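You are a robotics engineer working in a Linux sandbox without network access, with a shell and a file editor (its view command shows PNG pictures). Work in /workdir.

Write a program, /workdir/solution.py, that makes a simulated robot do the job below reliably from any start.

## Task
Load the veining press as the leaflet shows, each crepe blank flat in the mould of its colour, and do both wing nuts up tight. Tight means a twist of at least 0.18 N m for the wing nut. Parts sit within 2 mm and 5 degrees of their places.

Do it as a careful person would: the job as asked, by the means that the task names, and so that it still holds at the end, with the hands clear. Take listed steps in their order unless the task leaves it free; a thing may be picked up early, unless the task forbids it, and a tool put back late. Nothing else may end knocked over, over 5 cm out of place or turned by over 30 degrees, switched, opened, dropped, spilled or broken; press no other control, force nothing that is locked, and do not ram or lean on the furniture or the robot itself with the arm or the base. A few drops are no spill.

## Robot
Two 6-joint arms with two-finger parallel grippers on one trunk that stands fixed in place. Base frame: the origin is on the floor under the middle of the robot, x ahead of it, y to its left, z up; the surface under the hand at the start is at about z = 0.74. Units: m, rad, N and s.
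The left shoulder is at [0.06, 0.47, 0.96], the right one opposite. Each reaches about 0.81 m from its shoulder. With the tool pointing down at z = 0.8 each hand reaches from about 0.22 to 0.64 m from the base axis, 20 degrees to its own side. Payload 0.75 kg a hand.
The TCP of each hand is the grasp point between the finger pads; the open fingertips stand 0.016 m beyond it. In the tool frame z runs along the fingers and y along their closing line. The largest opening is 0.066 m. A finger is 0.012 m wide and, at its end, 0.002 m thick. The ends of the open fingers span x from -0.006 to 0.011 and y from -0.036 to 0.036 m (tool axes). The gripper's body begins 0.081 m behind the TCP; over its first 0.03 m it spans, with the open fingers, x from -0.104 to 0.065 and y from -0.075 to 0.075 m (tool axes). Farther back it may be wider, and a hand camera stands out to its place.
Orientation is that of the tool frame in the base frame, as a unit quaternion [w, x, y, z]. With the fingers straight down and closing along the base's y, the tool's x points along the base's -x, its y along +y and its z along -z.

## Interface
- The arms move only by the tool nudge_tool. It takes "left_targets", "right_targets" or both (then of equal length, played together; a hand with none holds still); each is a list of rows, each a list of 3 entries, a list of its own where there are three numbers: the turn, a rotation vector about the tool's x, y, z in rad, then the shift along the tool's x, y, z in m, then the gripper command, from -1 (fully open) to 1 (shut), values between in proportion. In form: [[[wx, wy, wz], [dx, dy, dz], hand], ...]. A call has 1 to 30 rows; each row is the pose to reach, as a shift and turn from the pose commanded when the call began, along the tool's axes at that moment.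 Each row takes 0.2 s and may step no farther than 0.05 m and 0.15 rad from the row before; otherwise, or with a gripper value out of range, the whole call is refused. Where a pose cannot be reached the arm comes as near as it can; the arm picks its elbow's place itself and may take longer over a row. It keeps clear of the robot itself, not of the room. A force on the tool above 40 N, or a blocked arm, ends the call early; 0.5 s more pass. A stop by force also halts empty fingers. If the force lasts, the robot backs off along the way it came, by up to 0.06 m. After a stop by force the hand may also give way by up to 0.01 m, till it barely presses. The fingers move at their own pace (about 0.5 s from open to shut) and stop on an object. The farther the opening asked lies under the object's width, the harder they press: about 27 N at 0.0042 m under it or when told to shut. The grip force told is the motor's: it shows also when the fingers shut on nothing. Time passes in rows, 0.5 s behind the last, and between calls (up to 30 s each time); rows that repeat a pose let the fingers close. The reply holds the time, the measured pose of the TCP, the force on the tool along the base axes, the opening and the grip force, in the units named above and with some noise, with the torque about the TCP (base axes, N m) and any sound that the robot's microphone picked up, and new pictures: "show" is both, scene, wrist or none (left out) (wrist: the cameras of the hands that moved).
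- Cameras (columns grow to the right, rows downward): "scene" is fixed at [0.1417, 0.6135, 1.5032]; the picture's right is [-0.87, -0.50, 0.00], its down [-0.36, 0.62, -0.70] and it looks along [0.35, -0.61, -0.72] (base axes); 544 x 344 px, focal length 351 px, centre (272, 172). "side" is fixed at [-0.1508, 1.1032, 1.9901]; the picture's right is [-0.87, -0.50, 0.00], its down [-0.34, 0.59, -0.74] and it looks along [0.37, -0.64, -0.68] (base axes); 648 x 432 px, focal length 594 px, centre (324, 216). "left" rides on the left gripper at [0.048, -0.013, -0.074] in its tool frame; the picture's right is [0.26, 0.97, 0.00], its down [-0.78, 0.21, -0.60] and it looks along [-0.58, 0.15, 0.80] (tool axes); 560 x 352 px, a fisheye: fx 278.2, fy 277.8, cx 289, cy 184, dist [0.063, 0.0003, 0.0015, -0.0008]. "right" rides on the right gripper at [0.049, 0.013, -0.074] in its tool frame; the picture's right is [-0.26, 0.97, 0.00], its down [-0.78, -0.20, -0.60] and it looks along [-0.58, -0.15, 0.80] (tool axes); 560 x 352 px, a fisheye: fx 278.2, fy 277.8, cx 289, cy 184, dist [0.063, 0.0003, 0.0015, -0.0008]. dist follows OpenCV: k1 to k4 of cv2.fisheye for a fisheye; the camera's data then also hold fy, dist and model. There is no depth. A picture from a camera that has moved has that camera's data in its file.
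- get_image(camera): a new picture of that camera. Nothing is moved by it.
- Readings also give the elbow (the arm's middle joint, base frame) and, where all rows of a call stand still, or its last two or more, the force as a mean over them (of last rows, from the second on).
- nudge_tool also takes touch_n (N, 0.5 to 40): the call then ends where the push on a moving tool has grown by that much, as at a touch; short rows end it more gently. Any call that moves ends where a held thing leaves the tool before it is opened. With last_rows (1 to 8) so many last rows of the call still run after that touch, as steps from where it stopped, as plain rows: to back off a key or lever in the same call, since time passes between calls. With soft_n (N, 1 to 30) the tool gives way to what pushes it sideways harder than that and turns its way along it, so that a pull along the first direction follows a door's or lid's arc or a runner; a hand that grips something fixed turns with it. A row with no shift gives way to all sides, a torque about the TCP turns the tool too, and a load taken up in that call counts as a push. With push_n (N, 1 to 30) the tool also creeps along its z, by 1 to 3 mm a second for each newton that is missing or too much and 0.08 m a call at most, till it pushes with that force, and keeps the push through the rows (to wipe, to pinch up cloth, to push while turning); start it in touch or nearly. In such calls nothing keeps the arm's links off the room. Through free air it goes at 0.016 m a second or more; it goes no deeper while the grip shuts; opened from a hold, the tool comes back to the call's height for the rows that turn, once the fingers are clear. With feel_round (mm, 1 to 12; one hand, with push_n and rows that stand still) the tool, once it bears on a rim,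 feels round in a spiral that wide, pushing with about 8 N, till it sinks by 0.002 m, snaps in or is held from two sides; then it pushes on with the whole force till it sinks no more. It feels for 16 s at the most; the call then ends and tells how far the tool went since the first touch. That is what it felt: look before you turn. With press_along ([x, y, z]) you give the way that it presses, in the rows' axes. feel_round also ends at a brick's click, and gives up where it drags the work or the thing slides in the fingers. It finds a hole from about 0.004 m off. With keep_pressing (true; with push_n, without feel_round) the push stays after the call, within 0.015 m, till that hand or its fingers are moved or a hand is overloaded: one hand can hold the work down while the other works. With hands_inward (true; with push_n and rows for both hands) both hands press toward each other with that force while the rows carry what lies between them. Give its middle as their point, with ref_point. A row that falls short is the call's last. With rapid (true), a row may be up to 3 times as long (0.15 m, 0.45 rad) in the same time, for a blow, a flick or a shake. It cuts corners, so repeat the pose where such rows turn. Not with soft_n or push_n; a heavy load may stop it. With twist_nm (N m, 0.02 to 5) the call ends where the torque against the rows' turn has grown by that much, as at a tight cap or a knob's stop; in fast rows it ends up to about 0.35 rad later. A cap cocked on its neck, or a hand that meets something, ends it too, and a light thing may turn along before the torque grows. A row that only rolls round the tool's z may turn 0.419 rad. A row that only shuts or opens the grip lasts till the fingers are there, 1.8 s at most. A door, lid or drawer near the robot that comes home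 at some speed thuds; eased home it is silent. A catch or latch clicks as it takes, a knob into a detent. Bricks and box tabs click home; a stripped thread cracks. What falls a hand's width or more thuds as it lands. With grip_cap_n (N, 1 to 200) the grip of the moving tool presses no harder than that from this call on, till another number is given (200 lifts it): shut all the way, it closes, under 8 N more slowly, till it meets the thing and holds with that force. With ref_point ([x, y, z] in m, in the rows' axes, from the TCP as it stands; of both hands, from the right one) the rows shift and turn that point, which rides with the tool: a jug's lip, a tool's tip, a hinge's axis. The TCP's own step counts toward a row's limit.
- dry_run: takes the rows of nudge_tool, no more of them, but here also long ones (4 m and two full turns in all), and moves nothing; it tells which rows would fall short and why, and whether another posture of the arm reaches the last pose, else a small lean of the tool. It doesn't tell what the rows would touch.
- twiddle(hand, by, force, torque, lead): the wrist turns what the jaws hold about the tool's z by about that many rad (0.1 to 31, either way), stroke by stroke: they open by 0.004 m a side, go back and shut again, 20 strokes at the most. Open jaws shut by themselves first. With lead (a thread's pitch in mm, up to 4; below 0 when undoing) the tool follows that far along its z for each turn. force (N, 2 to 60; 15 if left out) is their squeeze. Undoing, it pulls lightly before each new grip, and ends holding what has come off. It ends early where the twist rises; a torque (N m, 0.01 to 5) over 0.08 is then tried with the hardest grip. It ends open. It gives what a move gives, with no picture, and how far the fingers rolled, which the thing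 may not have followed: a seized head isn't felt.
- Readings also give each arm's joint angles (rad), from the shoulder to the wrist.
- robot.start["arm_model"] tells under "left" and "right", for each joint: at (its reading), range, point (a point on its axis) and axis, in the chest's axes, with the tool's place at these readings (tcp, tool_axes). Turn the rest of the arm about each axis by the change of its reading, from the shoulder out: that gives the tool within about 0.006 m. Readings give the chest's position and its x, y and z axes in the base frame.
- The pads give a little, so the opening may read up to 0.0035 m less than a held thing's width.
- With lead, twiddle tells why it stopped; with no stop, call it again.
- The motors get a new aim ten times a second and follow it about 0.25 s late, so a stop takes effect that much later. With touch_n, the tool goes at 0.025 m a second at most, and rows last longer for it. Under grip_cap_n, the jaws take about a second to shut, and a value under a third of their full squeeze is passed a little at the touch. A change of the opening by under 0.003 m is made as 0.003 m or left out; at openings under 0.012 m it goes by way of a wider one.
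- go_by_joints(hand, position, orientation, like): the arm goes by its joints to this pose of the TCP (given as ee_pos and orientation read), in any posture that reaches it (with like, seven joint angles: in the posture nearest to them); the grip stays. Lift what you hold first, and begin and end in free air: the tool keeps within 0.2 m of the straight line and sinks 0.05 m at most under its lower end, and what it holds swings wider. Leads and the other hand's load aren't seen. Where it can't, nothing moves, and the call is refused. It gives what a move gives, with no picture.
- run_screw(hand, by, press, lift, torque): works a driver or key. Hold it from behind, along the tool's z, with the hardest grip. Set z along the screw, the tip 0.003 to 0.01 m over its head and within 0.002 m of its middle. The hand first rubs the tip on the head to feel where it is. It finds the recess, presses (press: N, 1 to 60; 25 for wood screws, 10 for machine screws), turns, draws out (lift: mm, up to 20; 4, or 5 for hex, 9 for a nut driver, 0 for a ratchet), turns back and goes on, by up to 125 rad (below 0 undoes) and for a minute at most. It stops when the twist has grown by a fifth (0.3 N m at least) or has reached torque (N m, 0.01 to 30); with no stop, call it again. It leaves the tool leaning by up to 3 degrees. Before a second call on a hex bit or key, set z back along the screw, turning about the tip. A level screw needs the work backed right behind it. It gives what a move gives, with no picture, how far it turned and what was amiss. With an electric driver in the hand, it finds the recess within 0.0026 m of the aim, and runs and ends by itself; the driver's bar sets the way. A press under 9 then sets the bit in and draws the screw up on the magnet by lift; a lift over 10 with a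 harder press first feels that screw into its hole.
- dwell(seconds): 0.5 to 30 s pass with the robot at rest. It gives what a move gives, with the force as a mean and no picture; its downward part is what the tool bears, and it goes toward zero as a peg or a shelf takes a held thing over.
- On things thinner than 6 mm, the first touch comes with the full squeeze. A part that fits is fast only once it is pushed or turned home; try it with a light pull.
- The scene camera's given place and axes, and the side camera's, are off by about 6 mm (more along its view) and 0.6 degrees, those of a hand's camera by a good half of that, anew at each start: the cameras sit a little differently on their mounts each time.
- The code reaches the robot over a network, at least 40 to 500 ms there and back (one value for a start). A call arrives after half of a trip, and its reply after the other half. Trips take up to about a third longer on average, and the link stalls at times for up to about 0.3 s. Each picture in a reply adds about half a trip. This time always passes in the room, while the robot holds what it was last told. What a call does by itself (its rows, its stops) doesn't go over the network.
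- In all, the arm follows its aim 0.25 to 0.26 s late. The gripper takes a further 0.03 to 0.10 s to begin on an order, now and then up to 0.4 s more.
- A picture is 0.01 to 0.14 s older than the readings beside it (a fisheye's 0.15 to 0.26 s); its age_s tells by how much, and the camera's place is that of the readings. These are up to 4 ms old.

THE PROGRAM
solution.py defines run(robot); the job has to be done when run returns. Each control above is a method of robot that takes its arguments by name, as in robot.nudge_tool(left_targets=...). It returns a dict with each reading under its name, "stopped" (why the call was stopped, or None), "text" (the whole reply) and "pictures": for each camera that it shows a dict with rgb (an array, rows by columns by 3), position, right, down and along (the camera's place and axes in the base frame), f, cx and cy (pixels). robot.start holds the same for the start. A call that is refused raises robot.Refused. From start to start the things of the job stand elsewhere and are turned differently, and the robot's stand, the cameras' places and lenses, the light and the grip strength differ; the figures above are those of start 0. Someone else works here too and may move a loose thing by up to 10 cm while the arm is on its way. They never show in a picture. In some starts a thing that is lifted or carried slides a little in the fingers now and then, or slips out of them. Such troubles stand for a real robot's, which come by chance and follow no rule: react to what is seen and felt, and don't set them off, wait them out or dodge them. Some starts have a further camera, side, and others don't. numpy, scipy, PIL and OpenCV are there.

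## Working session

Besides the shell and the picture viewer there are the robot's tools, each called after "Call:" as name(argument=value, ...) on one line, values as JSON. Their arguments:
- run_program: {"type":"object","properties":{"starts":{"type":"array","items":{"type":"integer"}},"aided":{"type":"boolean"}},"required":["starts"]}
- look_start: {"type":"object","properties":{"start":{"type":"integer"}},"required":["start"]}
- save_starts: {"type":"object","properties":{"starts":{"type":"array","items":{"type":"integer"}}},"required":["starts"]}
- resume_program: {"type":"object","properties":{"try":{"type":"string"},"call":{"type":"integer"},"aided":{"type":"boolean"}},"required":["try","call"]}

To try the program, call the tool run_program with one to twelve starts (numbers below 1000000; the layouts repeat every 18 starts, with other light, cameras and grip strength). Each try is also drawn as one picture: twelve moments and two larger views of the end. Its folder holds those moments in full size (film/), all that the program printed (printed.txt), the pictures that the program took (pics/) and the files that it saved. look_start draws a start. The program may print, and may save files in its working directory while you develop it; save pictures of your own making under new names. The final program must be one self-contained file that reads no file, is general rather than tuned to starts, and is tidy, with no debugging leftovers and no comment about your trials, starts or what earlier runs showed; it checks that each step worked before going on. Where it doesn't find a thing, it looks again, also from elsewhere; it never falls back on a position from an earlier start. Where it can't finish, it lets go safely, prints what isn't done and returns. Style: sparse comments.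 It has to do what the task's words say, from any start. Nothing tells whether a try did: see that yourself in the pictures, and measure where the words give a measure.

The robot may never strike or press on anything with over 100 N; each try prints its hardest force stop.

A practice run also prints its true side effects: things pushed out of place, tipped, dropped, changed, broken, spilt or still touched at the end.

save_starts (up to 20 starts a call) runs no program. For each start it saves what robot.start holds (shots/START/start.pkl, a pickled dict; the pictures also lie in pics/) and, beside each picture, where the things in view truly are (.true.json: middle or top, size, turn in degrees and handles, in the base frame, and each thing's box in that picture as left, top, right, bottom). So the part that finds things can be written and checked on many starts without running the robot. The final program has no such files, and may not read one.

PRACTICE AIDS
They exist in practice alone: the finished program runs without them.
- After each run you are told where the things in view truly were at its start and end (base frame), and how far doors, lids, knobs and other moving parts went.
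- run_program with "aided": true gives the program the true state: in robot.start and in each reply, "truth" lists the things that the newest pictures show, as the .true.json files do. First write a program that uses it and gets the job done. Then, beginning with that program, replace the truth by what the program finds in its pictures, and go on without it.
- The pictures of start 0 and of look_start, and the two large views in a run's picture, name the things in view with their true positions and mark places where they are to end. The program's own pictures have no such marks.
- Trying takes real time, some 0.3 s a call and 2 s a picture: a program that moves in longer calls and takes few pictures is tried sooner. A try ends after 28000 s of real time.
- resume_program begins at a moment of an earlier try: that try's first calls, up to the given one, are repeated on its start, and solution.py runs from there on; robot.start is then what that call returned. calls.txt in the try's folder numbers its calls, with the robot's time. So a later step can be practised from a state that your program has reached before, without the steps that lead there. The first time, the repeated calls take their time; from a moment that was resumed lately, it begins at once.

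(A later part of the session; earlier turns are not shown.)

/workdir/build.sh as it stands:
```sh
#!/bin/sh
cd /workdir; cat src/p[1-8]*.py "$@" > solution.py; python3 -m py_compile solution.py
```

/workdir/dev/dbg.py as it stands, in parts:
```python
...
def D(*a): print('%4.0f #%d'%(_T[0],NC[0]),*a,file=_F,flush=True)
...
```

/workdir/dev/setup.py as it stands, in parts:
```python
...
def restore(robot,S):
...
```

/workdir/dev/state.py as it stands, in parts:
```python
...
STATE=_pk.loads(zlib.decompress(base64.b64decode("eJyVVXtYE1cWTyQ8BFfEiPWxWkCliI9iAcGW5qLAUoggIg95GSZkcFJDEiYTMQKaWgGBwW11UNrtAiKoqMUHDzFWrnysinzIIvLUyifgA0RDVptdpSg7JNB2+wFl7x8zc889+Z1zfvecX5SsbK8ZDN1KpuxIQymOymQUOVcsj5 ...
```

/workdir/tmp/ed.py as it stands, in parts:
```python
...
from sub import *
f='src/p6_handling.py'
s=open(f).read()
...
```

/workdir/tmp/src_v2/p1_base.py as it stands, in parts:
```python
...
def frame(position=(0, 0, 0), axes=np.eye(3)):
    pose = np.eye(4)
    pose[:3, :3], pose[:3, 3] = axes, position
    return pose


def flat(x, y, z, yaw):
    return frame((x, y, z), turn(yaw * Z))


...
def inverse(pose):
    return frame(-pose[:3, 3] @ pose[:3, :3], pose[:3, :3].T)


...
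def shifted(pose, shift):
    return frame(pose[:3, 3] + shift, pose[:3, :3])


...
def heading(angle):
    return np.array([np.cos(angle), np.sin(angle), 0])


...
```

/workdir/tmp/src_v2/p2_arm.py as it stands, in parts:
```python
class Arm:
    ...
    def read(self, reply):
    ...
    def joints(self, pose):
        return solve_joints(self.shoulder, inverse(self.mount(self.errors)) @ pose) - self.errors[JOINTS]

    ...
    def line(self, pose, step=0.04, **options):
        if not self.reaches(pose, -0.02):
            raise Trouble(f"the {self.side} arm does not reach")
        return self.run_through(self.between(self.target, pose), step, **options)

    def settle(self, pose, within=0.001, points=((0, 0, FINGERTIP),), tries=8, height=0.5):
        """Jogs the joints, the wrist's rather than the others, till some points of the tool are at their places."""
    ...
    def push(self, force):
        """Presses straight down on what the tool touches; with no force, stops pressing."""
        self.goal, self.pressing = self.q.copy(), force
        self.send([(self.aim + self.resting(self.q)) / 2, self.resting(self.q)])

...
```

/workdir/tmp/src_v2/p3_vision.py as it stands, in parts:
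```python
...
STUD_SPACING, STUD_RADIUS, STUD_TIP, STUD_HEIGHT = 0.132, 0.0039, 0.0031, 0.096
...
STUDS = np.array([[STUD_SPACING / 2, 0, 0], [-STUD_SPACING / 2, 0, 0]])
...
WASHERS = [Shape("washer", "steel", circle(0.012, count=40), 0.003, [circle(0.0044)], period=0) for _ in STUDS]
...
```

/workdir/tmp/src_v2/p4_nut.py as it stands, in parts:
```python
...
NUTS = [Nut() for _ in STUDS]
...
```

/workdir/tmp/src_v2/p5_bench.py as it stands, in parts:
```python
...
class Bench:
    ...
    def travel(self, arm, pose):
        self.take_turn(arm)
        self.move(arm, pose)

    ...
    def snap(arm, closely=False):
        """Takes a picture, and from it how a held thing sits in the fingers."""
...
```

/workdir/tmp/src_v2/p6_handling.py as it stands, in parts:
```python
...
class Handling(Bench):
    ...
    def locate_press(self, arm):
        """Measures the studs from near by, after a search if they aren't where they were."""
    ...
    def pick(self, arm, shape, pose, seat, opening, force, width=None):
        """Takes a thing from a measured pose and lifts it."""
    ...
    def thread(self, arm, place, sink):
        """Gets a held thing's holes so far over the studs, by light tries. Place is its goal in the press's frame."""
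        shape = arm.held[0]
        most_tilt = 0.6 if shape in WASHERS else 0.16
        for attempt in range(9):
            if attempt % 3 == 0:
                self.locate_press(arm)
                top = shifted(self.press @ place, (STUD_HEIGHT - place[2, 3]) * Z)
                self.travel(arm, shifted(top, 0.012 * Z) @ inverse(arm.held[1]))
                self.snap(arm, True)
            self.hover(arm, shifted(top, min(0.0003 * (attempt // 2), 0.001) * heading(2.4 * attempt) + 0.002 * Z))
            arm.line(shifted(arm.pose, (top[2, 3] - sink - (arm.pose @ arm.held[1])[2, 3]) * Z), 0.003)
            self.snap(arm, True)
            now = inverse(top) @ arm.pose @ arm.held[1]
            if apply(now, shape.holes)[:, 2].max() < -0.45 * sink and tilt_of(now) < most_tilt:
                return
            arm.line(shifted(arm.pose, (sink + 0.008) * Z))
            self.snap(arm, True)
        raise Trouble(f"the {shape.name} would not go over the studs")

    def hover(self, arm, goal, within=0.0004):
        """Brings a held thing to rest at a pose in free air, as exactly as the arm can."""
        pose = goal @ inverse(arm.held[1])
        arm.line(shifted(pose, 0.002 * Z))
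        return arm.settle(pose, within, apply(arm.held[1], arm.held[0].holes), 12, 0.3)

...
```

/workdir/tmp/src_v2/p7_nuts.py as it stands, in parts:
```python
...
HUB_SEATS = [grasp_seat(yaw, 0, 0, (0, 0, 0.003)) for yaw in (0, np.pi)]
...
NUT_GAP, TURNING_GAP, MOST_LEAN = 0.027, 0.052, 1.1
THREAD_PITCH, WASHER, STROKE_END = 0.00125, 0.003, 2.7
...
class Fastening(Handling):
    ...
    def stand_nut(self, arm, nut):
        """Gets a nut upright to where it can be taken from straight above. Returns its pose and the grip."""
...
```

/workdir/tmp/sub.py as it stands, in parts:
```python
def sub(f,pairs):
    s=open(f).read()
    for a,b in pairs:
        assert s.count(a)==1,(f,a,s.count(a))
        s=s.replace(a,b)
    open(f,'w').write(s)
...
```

Call:
resume_program(try="077_start40", call=897)

```text
start 40: the program ran to its end; ended at 2143 s after 212 calls; force stops 0; side effects: none; picture: runs/078_start40/film.png
truly, at the start (base frame, m): veining press base middle [0.576, -0.041, 0.788], turned 43.0 degrees; leaf mould middle [0.609, 0.249, 0.773], turned -92.0 degrees; wired leaf blank middle [0.68, -0.314, 0.767], turned -85.0 degrees; petal mould middle [0.457, 0.254, 0.773], turned -92.0 degrees; wired petal blank middle [0.615, -0.319, 0.767], turned -85.0 degrees; cover mould middle [0.685, 0.247, 0.773], turned -92.0 degrees; pressure plate middle [0.533, 0.252, 0.773], turned -92.0 degrees; thick washer middle [0.475, -0.27, 0.767], turned -85.0 degrees; thick washer middle [0.485, -0.389, 0.767], turned -85.0 degrees; wing nut middle [0.602, -0.202, 0.753], turned -124.0 degrees; wing nut middle [0.531, -0.348, 0.766], turned 43.0 degrees; yellow t-shirt middle [0.568, 0.568, 0.775], its own corners (two of the hem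, then the upper outer ends) [[0.628, 0.593, 0.741], [0.578, 0.546, 0.741], [0.464, 0.58, 0.742], [0.544, 0.608, 0.741]], the middle of its top edge [0.553, 0.589, 0.817], 17% lying open; blank board middle [0.58, -0.322, 0.755], turned -85.0 degrees
truly, at the end (base frame, m): veining press base middle [0.304, -0.03, 0.788], turned -2.0 degrees; leaf mould middle [0.305, -0.031, 0.769], turned 178.0 degrees; wired leaf blank middle [0.305, -0.031, 0.773], turned -2.0 degrees; petal mould middle [0.305, -0.03, 0.783], turned 178.0 degrees; wired petal blank middle [0.305, -0.03, 0.787], turned -2.0 degrees; cover mould middle [0.305, -0.029, 0.797], turned 178.0 degrees; pressure plate middle [0.305, -0.03, 0.811], turned 178.0 degrees; thick washer middle [0.37, -0.032, 0.819], turned 50.0 degrees; thick washer middle [0.239, -0.028, 0.819], turned 39.0 degrees; wing nut middle [0.37, -0.032, 0.831], turned 174.0 degrees; wing nut middle [0.488, -0.357, 0.766], turned 39.0 degrees; yellow t-shirt middle [0.568, 0.568, 0.775], its own corners (two of the hem, then the upper outer ends) [[0.628, 0.593, 0.741], [0.578, 0.546, 0.741], [0.464, 0.58, 0.742], [0.544, 0.608, 0.741]], the middle of its top edge [0.553, 0.589, 0.817], 17% lying open; mould board middle [0.571, 0.251, 0.753], turned -92.0 degrees; blank board middle [0.536, -0.336, 0.755], turned -90.0 degrees
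```

```bash
cd /workdir && cat runs/078_start40/dbg.txt
```

```text
1869 #2 trim [-1.92 -0.25  6.02 -3.3  -5.41 -0.26]
1882 #10 A [-0.27  0.06  2.26] [ 0.03  0.31 -5.88] dq [ -0.05  12.73  14.25  -0.03 -26.98   0.04] miss [-0.31 -4.28  0.61 -0.18 -0.57 -0.05]
1901 #25 A [0.06 0.06 1.55] [ 0.66  1.32 -6.05] dq [ -0.05  12.74  14.19  -0.06 -26.93   0.13] miss [-0.01 -2.88 -3.76 -0.39  0.66 -0.59]
1918 #39 A [0.02 0.06 2.66] [ 0.57  1.75 -5.05] dq [ -0.05  12.66  14.32  -0.07 -26.98   0.15] miss [ 0.14 -3.41 -2.49  0.34 -2.8  -0.06]
1930 #48 A [-0.22 -0.01  2.18] [-0.04  0.51 -6.04] dq [ -0.05  12.69  14.26  -0.05 -26.96   0.08] miss [-0.1  -1.54 -3.78  0.36  3.9  -0.09]
1939 #55 B [0.03 0.29 1.38] [0.05 0.22 0.79] dq [-0.01  3.74  4.38 -0.02 -8.12  0.04] miss [ 0.08 -3.77 -2.2  -0.39  5.13  0.04]
1958 #70 B [-0.03 -0.75  2.31] [-0.23 -0.06  1.1 ] dq [-0.01  3.71  4.42 -0.03 -8.13  0.06] miss [-0.14 -0.92 -4.86  2.49  5.06 -0.36]
1966 #76 B [ 0.   -0.02  2.34] [-0.04  0.43  1.64] dq [-0.01  3.71  4.42 -0.02 -8.13  0.04] miss [-0.26 -2.12 -4.62  1.62  5.93 -0.29]
1976 #84 B [-0.11 -0.02  2.54] [-0.16  0.33  1.06] dq [-0.01  3.71  4.42 -0.01 -8.13  0.03] miss [ 0.29 -0.04 -5.35  0.21  6.62  0.04]
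1989 #94 C [0.33 0.17 1.66] [0.66 2.74 1.66] dq [ -0.08   0.13  -0.33   3.33 -11.02   0.42]
1997 #100 C [ 0.06 -0.24  2.87] [1.23 3.13 2.36] dq [  0.49  -0.05   1.85  -0.21 -19.     0.2 ]
2009 #110 C [-0.17  0.31  1.77] [1.44 2.45 0.77] dq [ -0.18  -0.54   4.44  -3.08 -18.24   1.02]
2024 #122 C [ 0.01 -0.15  2.71] [0.9  2.35 0.59] dq [  0.11   0.07   7.45   0.21 -23.26   0.07]
2026 #123 trim [-1.92 -2.46  4.02 -1.11  0.23 -0.15]
2036 #130 A [0.02 0.16 2.64] [ 0.38  0.12 -6.09] dq [ -0.03   8.6   18.25  -0.01 -26.85   0.04] miss [ 0.18 -0.42 -3.55 -1.9   3.96  0.79]
2042 #134 A [0.3  0.21 2.39] [-0.1   1.16 -6.84] dq [ -0.03   8.64  18.18  -0.02 -26.82   0.05] miss [ 0.4   2.15 -6.56  3.07  4.96 -0.06]
2048 #138 A [ 0.11 -0.29  2.53] [ 1.1   0.81 -6.43] dq [ -0.03   8.69  18.12  -0.03 -26.81   0.11] miss [ 0.18  0.61 -4.65 -1.31 -0.99  0.81]
2057 #145 A [0.07 0.24 1.9 ] [ 0.77  0.51 -6.47] dq [ -0.03   8.79  17.96  -0.02 -26.75   0.08] miss [ 0.02 -0.93 -3.87 -1.98  2.59  1.51]
2068 #153 B [-0.16  0.23  2.47] [0.24 0.29 0.2 ] dq [-0.01  2.47  5.66 -0.01 -8.13  0.03] miss [ 0.15 -0.58 -1.41 -1.71  0.77  0.13]
2076 #159 B [-0.02 -0.01  1.98] [ 0.7   1.05 -0.06] dq [-0.01  2.5   5.61 -0.01 -8.11  0.03] miss [ 0.62  0.09 -3.42 -1.47 -1.58  0.28]
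2082 #164 B [ 0.18 -0.11  2.8 ] [0.57 0.91 0.1 ] dq [-0.01  2.48  5.65 -0.01 -8.13  0.06] miss [ 0.08  0.93 -2.72  1.03 -1.75 -0.06]
2088 #168 B [-0.02  0.26  1.36] [ 0.33  1.06 -1.76] dq [-0.01  2.52  5.59 -0.   -8.1  -0.  ] miss [ 0.48  1.39 -2.12 -0.4  -1.84  0.88]
2098 #176 C [-0.11 -0.1   2.1 ] [ 0.5   0.67 -0.12] dq [ -0.04  -0.07   7.63  -0.22 -14.09  -0.69]
2114 #189 C [-0.27 -0.23  1.44] [0.65 0.94 0.92] dq [-0.08  0.06  1.68 -0.2  -8.93  1.39]
2131 #203 C [0.13 0.18 1.14] [0.38 0.64 0.08] dq [ 0.08 -0.73  4.94  0.06 -8.35  0.05]
2142 #211 C [0.01 0.36 2.44] [ 0.58  1.07 -0.  ] dq [ -0.14  -0.43   9.07   0.02 -15.43   0.01]
2143 #212 trim [-1.92 -4.1   2.75 -1.92  0.02  0.62]
2143 #212 cpu 1 MB 82
```

```bash
cd /workdir && cat > dev/e45.py <<'E'

@guarded
def run(robot):
    J=restore(robot,STATE)
    a=J.right
    D('trim',a.trim*1e3)
    for stud in (1,0):
        top=J.press@frame(STUDS[stud]+0.13*Z)
        seat=HUB_SEATS[0]
        places=[top@flat(0,0,0,y) for y in np.arange(0,6.28,0.1)]
        top=min(places,key=lambda p:abs(a.joints(p@inverse(seat))[5]+2.6))
        J.travel(a,shifted(top,0.012*Z)@inverse(seat))
        pts=[seat[:3,3]]
        def rel(): return ((a.pose@seat)[:3,3]-top[:3,3])*1e3
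        for mode in 'ABABABABABAB':
            pose=shifted(top,0.002*Z)@inverse(seat)
            q1=a.q.copy()
            a.line(shifted(pose,0.002*Z),0.003)
            moved=abs(a.q-q1)>0.005
            lag=(a.q-a.goal)*moved;trim=a.trim.copy()
            a.settle(pose,0.0004,pts,12,0.3);r0=rel();q0=a.q.copy()
            keep=a.trim.copy()
            if mode=='B': a.trim=np.where(moved,trim+lag,a.trim)
            a.line(shifted(a.pose,-0.003*Z),0.003);g=a.goal.copy();r1=rel();m=(a.q-g)*1e3
            a.line(shifted(a.target,-0.007*Z),0.003)
            D(mode,r1-r0,rel()-r0,'lag',lag*1e3,'miss',m)
            a.trim=keep
            a.line(shifted(a.pose,0.02*Z))
        D('trim',a.trim*1e3)
E
./build.sh dev/dbg.py dev/setup.py dev/state.py dev/e45.py
```

```text
(no output)
```

Call:
resume_program(try="077_start40", call=897)

```text
start 40: the program ran to its end; ended at 2177 s after 230 calls; force stops 0; side effects: none; picture: runs/079_start40/film.png
truly, at the start (base frame, m): veining press base middle [0.576, -0.041, 0.788], turned 43.0 degrees; leaf mould middle [0.609, 0.249, 0.773], turned -92.0 degrees; wired leaf blank middle [0.68, -0.314, 0.767], turned -85.0 degrees; petal mould middle [0.457, 0.254, 0.773], turned -92.0 degrees; wired petal blank middle [0.615, -0.319, 0.767], turned -85.0 degrees; cover mould middle [0.685, 0.247, 0.773], turned -92.0 degrees; pressure plate middle [0.533, 0.252, 0.773], turned -92.0 degrees; thick washer middle [0.475, -0.27, 0.767], turned -85.0 degrees; thick washer middle [0.485, -0.389, 0.767], turned -85.0 degrees; wing nut middle [0.602, -0.202, 0.753], turned -124.0 degrees; wing nut middle [0.531, -0.348, 0.766], turned 43.0 degrees; yellow t-shirt middle [0.568, 0.568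, 0.775], its own corners (two of the hem, then the upper outer ends) [[0.628, 0.593, 0.741], [0.578, 0.546, 0.741], [0.464, 0.58, 0.742], [0.544, 0.608, 0.741]], the middle of its top edge [0.553, 0.589, 0.817], 17% lying open; blank board middle [0.58, -0.322, 0.755], turned -85.0 degrees
truly, at the end (base frame, m): veining press base middle [0.304, -0.03, 0.788], turned -2.0 degrees; leaf mould middle [0.305, -0.031, 0.769], turned 178.0 degrees; petal mould middle [0.305, -0.03, 0.783], turned 178.0 degrees; cover mould middle [0.305, -0.029, 0.797], turned 178.0 degrees; pressure plate middle [0.305, -0.03, 0.811], turned 178.0 degrees; thick washer middle [0.37, -0.032, 0.819], turned 50.0 degrees; thick washer middle [0.239, -0.028, 0.819], turned 39.0 degrees; wing nut middle [0.37, -0.032, 0.831], turned 174.0 degrees; wing nut middle [0.488, -0.357, 0.766], turned 39.0 degrees; yellow t-shirt middle [0.568, 0.568, 0.775], its own corners (two of the hem, then the upper outer ends) [[0.628, 0.593, 0.741], [0.578, 0.546, 0.741], [0.464, 0.58, 0.742], [0.544, 0.608, 0.741]], the middle of its top edge [0.553, 0.589, 0.817], 17% lying open; mould board middle [0.571, 0.251, 0.753], turned -92.0 degrees; blank board middle [0.536, -0.336, 0.755], turned -90.0 degrees
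```

```bash
cd /workdir && cat runs/079_start40/dbg.txt
```

```text
1869 #2 trim [-1.92 -0.25  6.02 -3.3  -5.41 -0.26]
1892 #18 A [-0.02 -0.5  -1.09] [-0.08  0.05 -7.7 ] lag [ 0.   -1.69 -0.    0.    9.05 -0.  ] miss [-0.29 -3.06 -1.6  -0.11  5.8  -0.11]
1905 #28 B [-0.76 -0.81 -3.81] [ -0.67  -0.9  -10.58] lag [  0.     0.   -10.23   0.     5.53  -0.  ] miss [-0.06 -3.06  8.08  2.09 -6.12 -0.24]
1920 #39 A [-0.5   0.08 -1.75] [-0.2   0.72 -8.04] lag [ 0.    0.   -5.93  0.    3.93 -1.74] miss [ 0.25 -1.54 -1.87  1.84  3.97 -0.14]
1931 #47 B [-0.68 -0.96 -1.82] [-0.91 -0.93 -8.89] lag [ 0.    1.25 -4.52  0.    0.64  0.  ] miss [ 0.18 -2.45 -0.05  0.95  6.37  1.31]
1942 #56 A [-0.1  -0.2  -1.54] [ 0.31  0.78 -8.77] lag [ 0.    1.51 -6.75  4.13  2.71 -0.49] miss [ 0.34 -2.91 -0.3  -0.67  2.71 -0.61]
1958 #68 B [-0.18 -0.77 -4.29] [ -0.79  -2.23 -11.44] lag [ 0.    0.   -8.01  2.8   2.6  -2.73] miss [ 0.42  0.54  3.73 -1.59 -2.26  0.9 ]
1968 #75 A [ 0.13  0.77 -2.3 ] [ 0.53  1.72 -9.48] lag [ 0.    0.99 -2.24  0.    1.08  0.  ] miss [ 0.19 -1.1  -0.65  0.38 -2.05  0.01]
1975 #80 B [-0.98 -1.28 -4.8 ] [  0.19  -1.07 -12.12] lag [ 0.    0.   -9.71 -0.    3.62  0.  ] miss [-0.51 -1.9   9.68  3.26 -6.64  0.09]
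1984 #86 A [ 0.22  0.58 -2.21] [  0.09  -0.59 -10.55] lag [ 0.    0.   -8.2  -0.29  2.31 -1.95] miss [-0.09 -2.01  0.56  0.27 -2.84 -0.07]
1991 #91 B [-0.62 -1.37 -3.84] [ -0.85  -1.94 -10.74] lag [ 0.    0.   -4.86  0.   -4.34  0.  ] miss [ 0.19  2.01 -0.32 -0.1   6.5   0.04]
1998 #96 A [ 0.11  0.58 -2.47] [-0.42 -0.1  -9.82] lag [ 0.    0.   -4.58  2.84  2.08 -1.9 ] miss [ 0.23 -1.19  0.11  0.04 -2.3   0.06]
2016 #110 B [ 0.82 -0.5  -4.62] [  0.37  -1.38 -10.87] lag [ 0.    0.   -6.17  4.62  3.83 -0.  ] miss [ 0.16  1.4   3.45 -5.04 -5.06  1.31]
2017 #111 trim [-1.92 -3.85  6.02 -1.88 -1.79  0.39]
2030 #120 A [-0.04 -0.33 -2.13] [ 0.    1.07 -9.  ] lag [ 0.    0.   -5.34  0.    3.73 -0.  ] miss [ 0.53 -0.51 -2.01 -2.05  4.08  0.26]
2039 #126 B [-0.57 -0.42 -3.2 ] [ -0.62  -0.02 -10.28] lag [ 0.    0.   -4.67  0.   -2.55  0.  ] miss [-0.17 -0.44  1.49  1.46  1.34 -0.17]
2051 #135 A [ 0.88  0.99 -2.45] [-0.02  1.14 -9.24] lag [  0.     0.   -11.93   0.26   6.34  -0.  ] miss [-0.02  1.91 -5.38 -0.65 -0.05 -0.01]
2059 #140 B [-0.58 -0.12 -3.23] [ -0.75  -0.64 -10.12] lag [ 0.    0.   -2.9   0.   -5.13 -0.  ] miss [ 0.67  2.4  -3.57  0.21  5.47  0.15]
2076 #154 A [ 0.74  1.03 -2.45] [  0.13   1.07 -10.35] lag [ 0.    3.39 -6.23 -1.21  2.45  0.  ] miss [ 0.1   2.08 -5.69 -0.32  0.5  -0.  ]
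2084 #159 B [-0.46 -0.56 -4.18] [ -0.43  -0.89 -10.6 ] lag [ 0.    0.   -7.16  2.33 -1.41 -5.76] miss [-0.04  2.54 -0.59  0.36  2.98 -0.03]
2104 #175 A [ 1.21  0.86 -2.62] [-0.5   0.57 -9.54] lag [ 0.    0.   -4.12  2.2   2.8   0.  ] miss [-0.2   2.61 -6.09 -1.8   0.16  2.14]
2116 #184 B [-0.41  0.11 -2.92] [-1.38 -0.79 -9.59] lag [ 0.    0.   -3.45 -0.   -5.29  0.  ] miss [-0.04  2.27 -4.41  1.97  5.28 -0.79]
2124 #190 A [ 1.39  1.63 -2.21] [  0.78   0.71 -10.29] lag [  0.     0.   -10.86   1.22   3.4   -1.97] miss [-0.21  1.48 -5.42 -0.41 -3.55 -0.06]
2134 #197 B [-0.51 -0.46 -2.58] [ 0.09  0.28 -5.51] lag [ 0.    8.99 -7.55  1.32 -4.35  0.  ] miss [ 0.4  -2.08  2.38 -0.27  0.94  0.11]
2154 #213 A [ 0.58  0.75 -1.55] [-0.1   0.36 -8.7 ] lag [ 0.    0.   -3.03 -1.03  1.05  0.  ] miss [ 0.06 -0.15 -4.65 -0.34  1.63 -0.01]
2175 #229 B [ 0.37  1.04 -1.81] [  0.03   0.33 -10.12] lag [ 0.    2.61 -6.88  0.26  5.95 -1.07] miss [-0.17 -0.82 -2.57  1.79 -1.3  -0.2 ]
2176 #230 trim [-1.92 -4.09  6.02 -2.48 -1.8   0.93]
2176 #230 cpu 1 MB 82
```

```bash
cd /workdir && cat > dev/e46.py <<'E'

@guarded
def run(robot):
    J=restore(robot,STATE)
    a=J.right;nut=NUTS[1];stud=1
    J.pick(a,nut,*J.stand_nut(a,nut),NUT_GAP,200)
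    places = [flat(*STUDS[stud, :2], J.stack + WASHER, yaw) for yaw in np.arange(0, 2 * np.pi, 0.1)]
    place = min(places, key=lambda place: abs(a.joints(J.press @ place @ inverse(a.held[1]))[5] + 2.6))
    sink=0.008
    for k in range(12):
        if k%4==0:
            J.locate_press(a)
            top = shifted(J.press @ place, (STUD_HEIGHT - place[2, 3]) * Z)
            J.travel(a, shifted(top, 0.012 * Z) @ inverse(a.held[1]))
        J.snap(a)
        def rel(): return ((a.pose@a.held[1])[:3,3]-top[:3,3])
        J.hover(a,shifted(top,0.002*Z+(0.0012*heading(2.4*k) if k>=4 else 0)))
        D('hover',rel()*1e3)
        for j in range(5):
            a.line(shifted(a.pose,(-sink-rel()[2])*Z),0.003)
            D('  down',rel()*1e3,a.reply['right_contact_force'])
            if rel()[2]<-0.45*sink: D('SUNK',j);break
            a.push(3)
            D('  push',rel()*1e3,a.reply['right_contact_force'])
            a.settle(shifted(a.pose,-rel()*[1,1,0]),0.0003,[a.held[1][:3,3]],2,0.1)
            D('  rub ',rel()*1e3,a.reply['right_contact_force'])
            a.pressing=0
        a.line(shifted(a.pose,0.016*Z))
E
./build.sh dev/dbg.py dev/setup.py dev/state.py dev/e46.py
```

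```text
(no output)
```

Call:
resume_program(try="077_start40", call=897)

```text
start 40: the program ran to its end; ended at 2350 s after 302 calls; force stops 0; side effects: press nut is still touched; picture: runs/080_start40/film.png
truly, at the start (base frame, m): veining press base middle [0.576, -0.041, 0.788], turned 43.0 degrees; leaf mould middle [0.609, 0.249, 0.773], turned -92.0 degrees; wired leaf blank middle [0.68, -0.314, 0.767], turned -85.0 degrees; petal mould middle [0.457, 0.254, 0.773], turned -92.0 degrees; wired petal blank middle [0.615, -0.319, 0.767], turned -85.0 degrees; cover mould middle [0.685, 0.247, 0.773], turned -92.0 degrees; pressure plate middle [0.533, 0.252, 0.773], turned -92.0 degrees; thick washer middle [0.475, -0.27, 0.767], turned -85.0 degrees; thick washer middle [0.485, -0.389, 0.767], turned -85.0 degrees; wing nut middle [0.602, -0.202, 0.753], turned -124.0 degrees; wing nut middle [0.531, -0.348, 0.766], turned 43.0 degrees; yellow t-shirt middle [0.568, 0.568, 0.775], its own corners (two of the hem, then the upper outer ends) [[0.628, 0.593, 0.741], [0.578, 0.546, 0.741], [0.464, 0.58, 0.742], [0.544, 0.608, 0.741]], the middle of its top edge [0.553, 0.589, 0.817], 17% lying open; blank board middle [0.58, -0.322, 0.755], turned -85.0 degrees
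truly, at the end (base frame, m): veining press base middle [0.302, -0.033, 0.788], turned 0.0 degrees; leaf mould middle [0.302, -0.034, 0.769], turned 180.0 degrees; petal mould middle [0.302, -0.033, 0.783], turned 180.0 degrees; cover mould middle [0.302, -0.032, 0.797], turned 180.0 degrees; pressure plate middle [0.302, -0.033, 0.811], turned 180.0 degrees; thick washer middle [0.367, -0.033, 0.819], turned 51.0 degrees; thick washer middle [0.237, -0.033, 0.819], turned 41.0 degrees; wing nut middle [0.368, -0.033, 0.831], turned 176.0 degrees; wing nut middle [0.236, -0.031, 0.859], turned 43.0 degrees; yellow t-shirt middle [0.568, 0.568, 0.775], its own corners (two of the hem, then the upper outer ends) [[0.628, 0.593, 0.741], [0.578, 0.546, 0.741], [0.464, 0.58, 0.742], [0.544, 0.608, 0.741]], the middle of its top edge [0.553, 0.589, 0.817], 17% lying open; mould board middle [0.571, 0.251, 0.753], turned -92.0 degrees; blank board middle [0.536, -0.336, 0.755], turned -90.0 degrees
```

```bash
cd /workdir && cut -c1-150 runs/080_start40/dbg.txt
```

```text
1885 #10 measure right wing nut -> (480.8 -348.7 766.4 yaw 38.7 tilt 90.1 roll -18)
1885 #10 pick right wing nut at (480.8 -348.7 766.4 yaw 38.7 tilt 90.1 roll -18) toolz [-0.23 -0.18 -0.96] tooly [ 0.62 -0.78 -0.  ] seat [-0.04 -6.  
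1914 #24    held wing nut m 0.63 moved [ -4.61   0.45   1.42   1.29  -6.51 -20.91]
1914 #24    picked open 12.3 vs plan [ -6.22   1.32   3.44   1.14  -6.67 -21.09]
1920 #26    held wing nut m 0.85 moved [-0.08  0.66  0.42 -0.54  8.87 -3.4 ]
1930 #29 measure right pressure plate -> (300.8 -29.7 804.0 yaw -1.9 tilt 0.0 roll -0)
1930 #29 locate_top right (300.8 -29.7 740.0 yaw -1.9 tilt 0.0 roll -0) moved [-3.33  1.83 -2.71] strain -0.005
1930 #29 setting_down nut (300.8 -29.7 821.4 yaw -148.3 tilt 25.4 roll 0) toolz [-0.46  0.77 -0.45] q [ 0.68  0.69  1.74  1.34  1.13 -0.29]
1947 #37 put_aside right -> None
1967 #46 measure right wing nut -> (300.3 -30.0 817.7 yaw 27.9 tilt 0.0 roll -0)
1967 #46 pick right wing nut at (300.3 -30.0 817.7 yaw 27.9 tilt 0.0 roll 0) toolz [ 0.  0. -1.] tooly [-0.47  0.88  0.  ] seat [ 0.  0. 19.]
1991 #59    picked open 14.7 vs plan [-0.35 -0.17  1.33  0.06 -0.27 -0.2 ]
1997 #62    held wing nut m 0.75 moved [ 2.64  0.35 -2.81  0.59  4.23  0.33]
2004 #64 locate_press right (303.4 -28.8 740.0 yaw -1.9 tilt 0.0 roll -0) moved [ 2.6   0.82 -0.  ] strain -0.005
2014 #67    held wing nut m 0.65 moved [ -2.05   0.11   1.22  -3.18  -6.95 -14.01]
2021 #70    hover miss 0.37
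2021 #70 hover [ 0.24 -0.28  2.08]
2023 #71   down [ 1.19  0.11 -5.35] [0.9, -1.0, 0.1]
2023 #71 SUNK 0
2026 #74    held wing nut m 0.60 moved [-0.4   0.14 -0.   -0.   -0.   -5.28]
2034 #78    hover miss 0.32
2034 #78 hover [-0.12 -0.27  1.59]
2036 #79   down [0.95 1.31 0.43] [-0.3, -3.2, 8.7]
2037 #80   push [1.25 1.75 0.7 ] [-0.4, 0.3, 1.0]
2038 #81   rub  [0.21 0.01 0.63] [-1.0, -0.5, -0.7]
2040 #82   down [ 1.33  0.16 -2.82] [0.2, -2.5, -0.7]
2041 #83   push [ 1.11 -0.26 -2.95] [-1.2, -0.4, 0.2]
2043 #85   rub  [ 0.69 -0.41 -3.27] [0.9, -1.0, 0.0]
2045 #86   down [ 1.15 -0.09 -5.6 ] [-0.5, -0.7, 1.1]
2045 #86 SUNK 2
2047 #88    held wing nut m 0.81 moved [-1.86 -0.12  0.89  0.23 -6.97 -1.28]
2055 #94    hover miss 0.36
2055 #94 hover [-0.33  0.01  1.54]
2057 #95   down [ 0.18  1.71 -0.47] [-1.8, -2.2, 4.4]
2058 #96   push [ 0.18  2.37 -0.38] [0.4, 0.0, 2.1]
2060 #98   rub  [-0.71 -1.01 -0.72] [0.2, -1.2, -0.2]
2062 #99   down [-0.85 -2.11 -7.78] [0.2, -0.7, -1.5]
2062 #99 SUNK 1
2068 #104    hover miss 0.21
2068 #104 hover [ 0.06 -0.15  2.44]
2070 #105   down [ 0.44  1.75 -0.5 ] [-0.6, -3.6, 4.0]
2072 #106   push [ 0.44  1.83 -0.49] [0.1, -0.8, 1.5]
2074 #108   rub  [ 0.13  0.41 -0.65] [0.2, 0.6, 1.1]
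2075 #109   down [ 0.69  2.08 -0.49] [-1.0, -1.5, 4.4]
2076 #110   push [ 0.63  2.84 -0.54] [0.0, 0.2, 1.8]
2079 #112   rub  [-0.16  0.09 -0.59] [0.8, -0.8, 1.2]
2080 #113   down [ 0.69  2.15 -0.57] [-0.7, -2.0, 6.2]
2082 #114   push [ 0.78  2.06 -0.48] [0.2, -0.7, 1.0]
2084 #116   rub  [-0.5  -0.39 -0.6 ] [0.4, 0.3, 0.8]
2086 #117   down [ 0.4   1.28 -0.47] [-0.1, -3.7, 5.0]
2087 #118   push [ 0.4   1.39 -0.5 ] [0.0, -1.3, 2.9]
2089 #120   rub  [-0.05 -0.5  -0.78] [0.3, -0.1, 0.6]
2091 #121   down [ 0.44  1.21 -0.6 ] [-1.1, -2.9, 5.7]
2092 #122   push [ 0.25  1.61 -0.58] [-0.4, 0.4, 1.0]
2094 #124   rub  [-0.16  0.46 -0.51] [0.9, -0.2, 1.5]
2102 #128    held wing nut m 0.82 moved [-0.49 -0.38  1.59  2.79 -1.1  -1.07]
2106 #130 locate_press right (302.9 -30.2 740.0 yaw -1.9 tilt 0.0 roll -0) moved [-0.55 -1.31  0.  ] strain -0.004
2118 #134    hover miss 0.19
2118 #134 hover [-1.1  -0.33  1.58]
2120 #135   down [-0.52 -0.56 -8.06] [0.9, -1.2, -1.5]
2120 #135 SUNK 0
2129 #142    hover miss 0.30
2129 #142 hover [ 0.73 -0.58  2.32]
2130 #143   down [ 1.25  1.01 -0.93] [-1.0, -2.4, 6.1]
2132 #144   push [ 1.12  0.49 -0.9 ] [-0.5, -0.9, 0.9]
2134 #146   rub  [-0.13 -0.96 -0.66] [-0.2, -1.7, 0.2]
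2135 #147   down [ 0.2   1.17 -0.95] [0.2, -1.4, 5.9]
2137 #148   push [-0.02  0.89 -0.96] [-0.2, -0.7, 1.8]
2139 #150   rub  [ 0.05  0.05 -0.98] [0.1, -0.9, 1.7]
2140 #151   down [ 0.71  1.73 -1.1 ] [-1.0, -2.2, 6.0]
2142 #152   push [ 0.25  0.75 -0.91] [-0.4, -1.0, 0.2]
2143 #153   rub  [ 0.11  0.27 -0.9 ] [-0.2, -0.3, 0.2]
2144 #154   down [ 0.56  1.88 -1.07] [-0.6, -1.0, 5.3]
2146 #155   push [ 0.37  1.47 -1.1 ] [-1.0, -0.8, 0.2]
2148 #157   rub  [-0.32  0.7  -0.72] [0.8, 0.5, -0.5]
2150 #158   down [ 0.8   3.11 -0.92] [-0.8, -3.3, 3.5]
2151 #159   push [ 0.63  2.84 -0.84] [0.2, 0.1, 0.9]
2153 #161   rub  [-0.22 -0.33 -0.85] [0.0, -0.3, 0.3]
2160 #166    hover miss 0.23
2160 #166 hover [-0.45  1.32  1.76]
2162 #167   down [ 0.49  3.55 -1.01] [-1.6, -2.4, 5.5]
2163 #168   push [ 0.36  3.15 -1.  ] [1.2, -0.2, 1.5]
2164 #169   rub  [-0.12 -0.15 -0.92] [-0.7, -0.4, 1.4]
2165 #170   down [ 0.91  2.4  -0.97] [-1.3, -2.3, 4.0]
2167 #171   push [ 0.65  1.61 -1.05] [-1.0, -1.7, 1.5]
2169 #173   rub  [-0.48  0.23 -0.37] [-0.2, 0.1, -0.1]
2170 #174   down [ 0.33  3.03 -1.09] [0.2, -1.3, 5.2]
2172 #175   push [ 0.25  3.04 -1.  ] [-0.1, -0.1, 1.2]
2174 #177   rub  [-0.72 -0.61 -1.09] [0.1, 0.6, 0.4]
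2176 #178   down [-0.5   1.36 -1.1 ] [-2.1, -1.1, 5.0]
2177 #179   push [-0.53  0.86 -1.06] [1.5, -1.3, 1.2]
2179 #181   rub  [ 0.73  0.19 -0.66] [0.3, -0.4, -0.8]
2181 #182   down [ 1.78  2.58 -1.14] [-1.1, -1.4, 5.8]
2182 #183   push [ 1.44  1.57 -1.04] [-0.4, -2.2, -0.1]
2184 #185   rub  [-0.34 -0.61 -1.14] [-1.5, -2.2, 0.3]
2192 #191    hover miss 0.36
2192 #191 hover [-0.23 -1.22  1.86]
2194 #192   down [ 0.71  1.29 -1.32] [0.5, -1.6, 4.1]
2195 #193   push [ 0.41  0.58 -0.87] [-1.3, -1.7, 0.2]
2198 #195   rub  [-0.28  0.36 -0.96] [0.0, -0.3, 0.6]
2199 #196   down [ 0.6   2.91 -1.14] [-0.3, -1.4, 3.6]
2200 #197   push [ 0.28  1.82 -1.09] [-0.5, -3.3, -0.7]
2202 #199   rub  [-0.63 -0.57 -0.93] [-0.5, -0.5, -1.1]
2204 #200   down [ 0.38  1.95 -1.05] [0.1, -1.5, 3.2]
2205 #201   push [-0.    1.43 -1.21] [0.5, -0.6, 1.5]
2208 #203   rub  [-0.35 -0.06 -1.1 ] [0.4, -0.3, 0.0]
2209 #204   down [ 0.31  2.44 -1.18] [0.0, -2.4, 5.0]
2210 #205   push [-0.05  1.28 -1.1 ] [-0.3, -1.7, 0.0]
2212 #206   rub  [ 0.05 -0.17 -1.09] [-0.7, 0.1, 0.2]
2213 #207   down [ 0.81  2.58 -1.34] [-0.6, -2.0, 5.3]
2214 #208   push [ 0.31  1.45 -1.06] [-0.5, -2.4, 0.2]
2217 #210   rub  [ 0.04  0.33 -1.01] [0.4, 0.5, 2.0]
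2230 #216    held wing nut m 0.74 moved [-0.95  0.44  2.63 -1.4  -3.19 -1.74]
2230 #216 locate_press right (301.5 -34.8 740.0 yaw -1.9 tilt 0.0 roll -0) moved [-1.36 -4.62 -0.  ] strain -0.000
2252 #228    hover miss 0.35
2252 #228 hover [1.41 0.29 2.53]
2254 #229   down [ 2.25  3.42 -1.45] [0.1, -1.8, 7.0]
2255 #230   push [ 2.12  2.81 -1.47] [0.3, -1.9, -0.3]
2257 #231   rub  [ 0.19  0.   -1.5 ] [0.5, -0.7, 0.5]
2258 #232   down [ 1.12  2.74 -1.53] [-0.4, -2.3, 4.0]
2259 #233   push [ 0.92  1.69 -1.57] [-0.6, -2.3, -0.3]
2262 #235   rub  [ 0.87  0.46 -1.26] [1.0, -0.4, 0.1]
2263 #236   down [ 2.21  3.25 -1.39] [-0.5, -1.2, 4.2]
2264 #237   push [ 1.91  2.48 -1.38] [-1.4, -2.7, -0.4]
2267 #239   rub  [-0.27 -0.7  -1.83] [-0.4, -1.9, 0.1]
2268 #240   down [-0.16  0.67 -2.2 ] [-2.1, -3.7, 5.3]
2269 #241   push [-0.37  0.24 -2.33] [-1.1, -2.0, -0.5]
2272 #243   rub  [-0.13  0.25 -2.1 ] [0.2, -0.4, 1.6]
2273 #244   down [-0.03  0.66 -2.51] [-1.7, -4.8, 6.2]
2274 #245   push [-0.54  0.7  -2.68] [-0.6, -2.2, 0.6]
2277 #247   rub  [ 0.08  0.28 -2.47] [-0.1, -1.7, 0.8]
2283 #252    hover miss 0.24
2283 #252 hover [-1.23  0.32  2.51]
2285 #253   down [-0.24  3.47 -1.54] [-0.7, -1.1, 4.4]
2286 #254   push [-0.25  3.1  -1.58] [-0.6, -0.7, 1.1]
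2289 #256   rub  [-0.7   0.88 -1.79] [0.3, 0.4, 0.0]
2290 #257   down [-0.16  1.32 -2.29] [-1.0, -3.9, 4.0]
2291 #258   push [-0.6   0.98 -2.36] [-1.5, -2.2, 0.1]
2294 #260   rub  [-0.13  0.26 -2.  ] [0.6, 0.4, -0.6]
2296 #261   down [-0.22  0.98 -6.21] [-0.5, -1.6, 0.5]
2296 #261 SUNK 2
2304 #266    hover miss 0.40
2304 #266 hover [ 0.32 -0.88  2.95]
2306 #267   down [ 1.44  2.12 -1.66] [0.7, -0.3, 3.5]
2307 #268   push [ 1.12  1.49 -1.72] [-1.0, -0.6, 0.6]
2310 #270   rub  [-0.31  0.41 -1.96] [-0.5, -0.7, -0.8]
2311 #271   down [-0.08  1.47 -2.29] [-2.3, -4.1, 3.1]
2312 #272   push [-0.07  1.52 -2.19] [-1.8, -2.4, 3.7]
2315 #274   rub  [-0.22  0.55 -2.18] [-0.1, 0.1, 0.1]
2316 #275   down [ 0.04  1.87 -2.34] [-1.6, -5.0, 8.3]
2317 #276   push [-0.04  1.56 -2.55] [-0.7, -3.8, 4.6]
2320 #278   rub  [ 0.02 -0.36 -2.34] [-0.2, -0.9, -0.7]
2321 #279   down [ 0.26  1.33 -2.56] [-1.1, -2.8, 2.9]
2322 #280   push [-0.01  1.23 -2.54] [-1.4, -1.3, 0.5]
2325 #282   rub  [-0.74 -0.5  -2.42] [0.4, -1.1, -0.6]
2326 #283   down [-0.6   1.   -2.77] [-0.3, -3.8, 0.6]
2327 #284   push [-0.83  0.68 -2.88] [0.3, -1.6, -0.4]
2330 #286   rub  [-0.76 -0.34 -2.76] [0.3, -0.7, -0.2]
2337 #292    hover miss 0.28
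2337 #292 hover [0.55 0.94 2.04]
2339 #293   down [ 1.44  4.15 -1.84] [-0.2, -2.4, 3.9]
2340 #294   push [ 1.26  5.18 -1.62] [0.0, -0.7, -0.2]
2342 #296   rub  [ 0.19  1.14 -2.17] [-0.2, -0.4, 0.7]
2344 #297   down [ 0.19  1.77 -2.6 ] [-1.6, -4.4, 7.0]
2345 #298   push [-0.22  1.54 -2.61] [0.0, -2.4, 2.4]
2347 #300   rub  [-0.38  0.53 -2.71] [0.0, 1.2, -0.3]
2349 #301   down [-0.22  1.18 -4.4 ] [-1.1, -1.7, 0.4]
2349 #301 SUNK 2
2350 #302 cpu 32 MB 167
```

```bash
cd /workdir && cat > dev/e47.py <<'E'

@guarded
def run(robot):
    J=restore(robot,STATE)
    a=J.right;nut=NUTS[1];stud=1
    J.pick(a,nut,*J.stand_nut(a,nut),NUT_GAP,200)
    places = [flat(*STUDS[stud, :2], J.stack + WASHER, yaw) for yaw in np.arange(0, 2 * np.pi, 0.1)]
    place = min(places, key=lambda place: abs(a.joints(J.press @ place @ inverse(a.held[1]))[5] + 2.6))
    sink=0.008;drift=0*Z
    for k in range(18):
        if k%3==0:
            J.locate_press(a)
            top = shifted(J.press @ place, (STUD_HEIGHT - place[2, 3]) * Z)
            J.travel(a, shifted(top, 0.012 * Z) @ inverse(a.held[1]))
        J.snap(a)
        def rel(): return ((a.pose@a.held[1])[:3,3]-top[:3,3])
        J.hover(a,shifted(top,0.002*Z-drift/2))
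        r0=rel()
        a.line(shifted(a.pose,(-sink-rel()[2])*Z),0.003)
        D('hover',r0*1e3,'down',rel()*1e3,a.reply['right_contact_force'],'SUNK' if rel()[2]<-0.45*sink else 'miss')
        if rel()[2]>-0.45*sink: drift=(rel()-r0)*[1,1,0]
        a.line(shifted(a.pose,0.016*Z))
E
./build.sh dev/dbg.py dev/setup.py dev/state.py dev/e47.py
```

```text
(no output)
```

Call:
resume_program(try="077_start40", call=897)

```text
start 40: the program ran to its end; ended at 2366 s after 261 calls; force stops 0; side effects: press nut is still touched; picture: runs/081_start40/film.png
truly, at the start (base frame, m): veining press base middle [0.576, -0.041, 0.788], turned 43.0 degrees; leaf mould middle [0.609, 0.249, 0.773], turned -92.0 degrees; wired leaf blank middle [0.68, -0.314, 0.767], turned -85.0 degrees; petal mould middle [0.457, 0.254, 0.773], turned -92.0 degrees; wired petal blank middle [0.615, -0.319, 0.767], turned -85.0 degrees; cover mould middle [0.685, 0.247, 0.773], turned -92.0 degrees; pressure plate middle [0.533, 0.252, 0.773], turned -92.0 degrees; thick washer middle [0.475, -0.27, 0.767], turned -85.0 degrees; thick washer middle [0.485, -0.389, 0.767], turned -85.0 degrees; wing nut middle [0.602, -0.202, 0.753], turned -124.0 degrees; wing nut middle [0.531, -0.348, 0.766], turned 43.0 degrees; yellow t-shirt middle [0.568, 0.568, 0.775], its own corners (two of the hem, then the upper outer ends) [[0.628, 0.593, 0.741], [0.578, 0.546, 0.741], [0.464, 0.58, 0.742], [0.544, 0.608, 0.741]], the middle of its top edge [0.553, 0.589, 0.817], 17% lying open; blank board middle [0.58, -0.322, 0.755], turned -85.0 degrees
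truly, at the end (base frame, m): veining press base middle [0.296, -0.036, 0.788], turned 0.0 degrees; leaf mould middle [0.297, -0.037, 0.769], turned 180.0 degrees; petal mould middle [0.297, -0.036, 0.783], turned 180.0 degrees; cover mould middle [0.297, -0.036, 0.797], turned 180.0 degrees; pressure plate middle [0.297, -0.037, 0.811], turned 180.0 degrees; thick washer middle [0.362, -0.037, 0.819], turned 51.0 degrees; thick washer middle [0.231, -0.036, 0.819], turned 40.0 degrees; wing nut middle [0.362, -0.036, 0.831], turned 176.0 degrees; wing nut middle [0.231, -0.033, 0.86], turned 43.0 degrees; yellow t-shirt middle [0.568, 0.568, 0.775], its own corners (two of the hem, then the upper outer ends) [[0.628, 0.593, 0.741], [0.578, 0.546, 0.741], [0.464, 0.58, 0.742], [0.544, 0.608, 0.741]], the middle of its top edge [0.553, 0.589, 0.817], 17% lying open; mould board middle [0.571, 0.251, 0.753], turned -92.0 degrees; blank board middle [0.537, -0.336, 0.755], turned -90.0 degrees
```

```bash
cd /workdir && cut -c1-150 runs/081_start40/dbg.txt | grep -v "hover miss"
```

```text
1884 #9 measure right wing nut -> (480.8 -348.7 766.5 yaw 38.6 tilt 90.1 roll -18)
1884 #9 pick right wing nut at (480.8 -348.7 766.5 yaw 38.6 tilt 90.1 roll -18) toolz [-0.23 -0.18 -0.96] tooly [ 0.62 -0.78 -0.  ] seat [-0.03 -6.   
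1913 #25    held wing nut m 0.82 moved [ 1.3   0.4   0.01 -0.    0.   -5.64]
1913 #25    picked open 11.5 vs plan [ 0.38  0.54  1.46  0.08  0.06 -5.74]
1930 #31 measure right pressure plate -> (286.3 -29.3 804.0 yaw -2.0 tilt 0.0 roll -0)
1930 #31 locate_top right (286.3 -29.3 740.0 yaw -2.0 tilt 0.0 roll -0) moved [-17.84   2.16  -2.8 ] strain -0.012
1930 #31 setting_down nut (286.3 -29.3 821.6 yaw -170.7 tilt 27.0 roll -0) toolz [-0.15  0.88 -0.45] q [ 0.77  0.56  2.05  1.84  0.87 -0.92]
1949 #39 put_aside right -> None
1967 #47 measure right wing nut -> (285.9 -31.6 817.8 yaw -171.3 tilt 0.0 roll 0)
1967 #47 pick right wing nut at (285.9 -31.6 817.8 yaw -171.3 tilt 0.0 roll 0) toolz [ 0.  0. -1.] tooly [-0.15  0.99  0.  ] seat [ 0.  0. 19.]
1988 #56    picked open 14.7 vs plan [-0.68 -0.1   0.92 -0.07 -0.2  -0.04]
2009 #65 measure right pressure plate -> (303.4 -29.5 804.0 yaw -1.8 tilt 0.0 roll -0)
2009 #65 locate_top right (303.4 -29.5 740.0 yaw -1.8 tilt 0.0 roll -0) moved [17.12 -0.13  0.18] strain -0.004
2021 #70 locate_press right (303.8 -29.0 740.0 yaw -1.8 tilt 0.0 roll -0) moved [17.49  0.31  0.18] strain -0.005
2037 #77 hover [-0.1   0.29  2.61] down [ 0.14  0.88 -1.42] [-0.8, -3.8, 4.2] miss
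2052 #88 hover [-0.33 -0.35  2.23] down [-0.69 -0.34 -6.36] [-1.5, -1.3, 0.5] SUNK
2071 #104 hover [-0.6  -1.72  2.01] down [-0.49 -0.41 -6.61] [-0.7, 0.0, -1.3] SUNK
2086 #109 locate_press right (303.6 -29.3 740.0 yaw -1.8 tilt 0.0 roll 0) moved [-0.25 -0.22  0.  ] strain -0.004
2105 #116 hover [ 0.   -0.41  1.09] down [ 0.12  0.62 -5.35] [-0.1, -1.6, 0.2] SUNK
2112 #121 hover [-0.07 -0.16  3.16] down [ 0.23  1.09 -1.44] [-1.1, -3.4, 3.9] miss
2130 #133 hover [-0.32 -0.58  3.18] down [ 0.46  1.53 -0.57] [-0.6, -1.5, 8.3] miss
2143 #138 locate_press right (303.5 -29.1 740.0 yaw -1.8 tilt 0.0 roll 0) moved [-0.11  0.17 -0.  ] strain -0.005
2163 #149 hover [-0.15 -1.33  2.07] down [-0.26 -0.55 -7.71] [-0.1, 0.3, -3.5] SUNK
2174 #157 hover [-0.64 -0.92  2.53] down [-0.52 -0.16 -7.86] [-0.2, -0.5, -1.5] SUNK
2181 #162 hover [-0.61 -1.2   2.76] down [ 0.64  1.81 -0.89] [-0.2, -1.8, 8.5] miss
2188 #165    held wing nut m 0.60 moved [ 0.31 -0.16 -0.   -0.   -0.    1.1 ]
2196 #167 locate_press right (301.3 -31.0 740.0 yaw -1.8 tilt 0.0 roll -0) moved [-2.19 -1.91  0.  ] strain -0.004
2206 #170    held wing nut m 0.68 moved [ 1.57  0.3  -2.65  0.8   0.55 -0.45]
2220 #179 hover [-0.83 -1.41  3.03] down [ 1.34  1.55 -0.62] [0.4, -1.6, 0.9] miss
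2224 #182    held wing nut m 0.69 moved [-1.66  0.13 -0.22 -1.91 -9.61 -1.82]
2232 #186 hover [-1.21 -1.52  2.28] down [ 0.47 -0.08 -3.87] [-0.4, -1.7, 3.7] SUNK
2235 #188    held wing nut m 0.74 moved [ 0.97 -0.13  0.79  1.81  7.35  1.43]
2256 #202 hover [-0.5  -0.57  2.28] down [ 0.78  0.41 -5.6 ] [0.6, 0.5, -0.7] SUNK
2268 #207    held wing nut m 0.80 moved [-1.47 -0.34  2.16  0.32 -0.26 -0.09]
2268 #207 locate_press right (300.8 -34.2 740.0 yaw -1.8 tilt 0.0 roll -0) moved [-0.45 -3.14 -0.  ] strain -0.001
2282 #213 hover [-1.29 -1.27  2.3 ] down [-0.66  1.24 -0.66] [-0.5, -2.2, 7.6] miss
2284 #215    held wing nut m 0.74 moved [ 2.12  0.4  -2.32  0.14  3.03 -0.05]
2291 #218 hover [-0.7  -1.24  2.1 ] down [ 1.2  -0.07 -5.52] [0.5, -1.4, 0.2] SUNK
2304 #226 hover [-0.58 -1.28  1.38] down [-0.98 -1.05 -5.3 ] [-1.4, -3.6, 1.7] SUNK
2311 #229    held wing nut m 0.66 moved [-2.11 -0.51  3.04  0.24 -1.06 -0.61]
2319 #231 locate_press right (295.8 -36.8 740.0 yaw -1.8 tilt 0.0 roll -0) moved [-5.02 -2.66  0.  ] strain -0.001
2340 #243 hover [-0.4  -1.24  1.55] down [ 0.35  0.89 -1.12] [-0.8, -2.2, 8.0] miss
2350 #251 hover [-0.42 -1.19  0.94] down [ 0.58  1.08 -1.23] [-1.4, -1.5, 8.5] miss
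2364 #260 hover [-0.38 -0.99  2.65] down [ 0.37  1.64 -1.09] [-0.8, -1.6, 5.9] miss
2366 #261 cpu 45 MB 168
```

```bash
cd /workdir && cat tmp/sub.py && python3 - <<'E'
exec(open('tmp/sub.py').read())
sub('src/p6_handling.py','''        shape = arm.held[0]
        most_tilt = 0.6 if shape in WASHERS else 0.16
''','''        shape, drift = arm.held[0], 0 * Z
        most_tilt = 0.6 if shape in WASHERS else 0.16
''')
sub('src/p6_handling.py','''            self.hover(arm, shifted(top, min(0.0003 * (attempt // 2), 0.001) * heading(2.4 * attempt) + 0.002 * Z))
            arm.line(shifted(arm.pose, (top[2, 3] - sink - (arm.pose @ arm.held[1])[2, 3]) * Z), 0.003)
''','''            search = min(0.0003 * (attempt // 2), 0.001) * heading(2.4 * attempt)
            self.hover(arm, shifted(top, search - 0.6 * drift + 0.002 * Z))
            start = arm.pose
            arm.line(shifted(start, (top[2, 3] - sink - (start @ arm.held[1])[2, 3]) * Z), 0.003)
            drift += ((arm.pose - start)[:3, 3] * [1, 1, 0] - drift) / (attempt + 1)
''')
E
awk 'length>120' src/*; ./build.sh dev/dbg.py dev/setup.py dev/full.py
```

```text
def sub(f,pairs):
    s=open(f).read()
    for a,b in pairs:
        assert s.count(a)==1,(f,a,s.count(a))
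        s=s.replace(a,b)
    open(f,'w').write(s)
def between(f,start,end,new):
    s=open(f).read();i=s.index(start);j=s.index(end,i+1) if end else len(s)
    open(f,'w').write(s[:i]+new+s[j:])
Traceback (most recent call last):
  File "<stdin>", line 2, in <module>
TypeError: sub() takes 2 positional arguments but 3 were given
```

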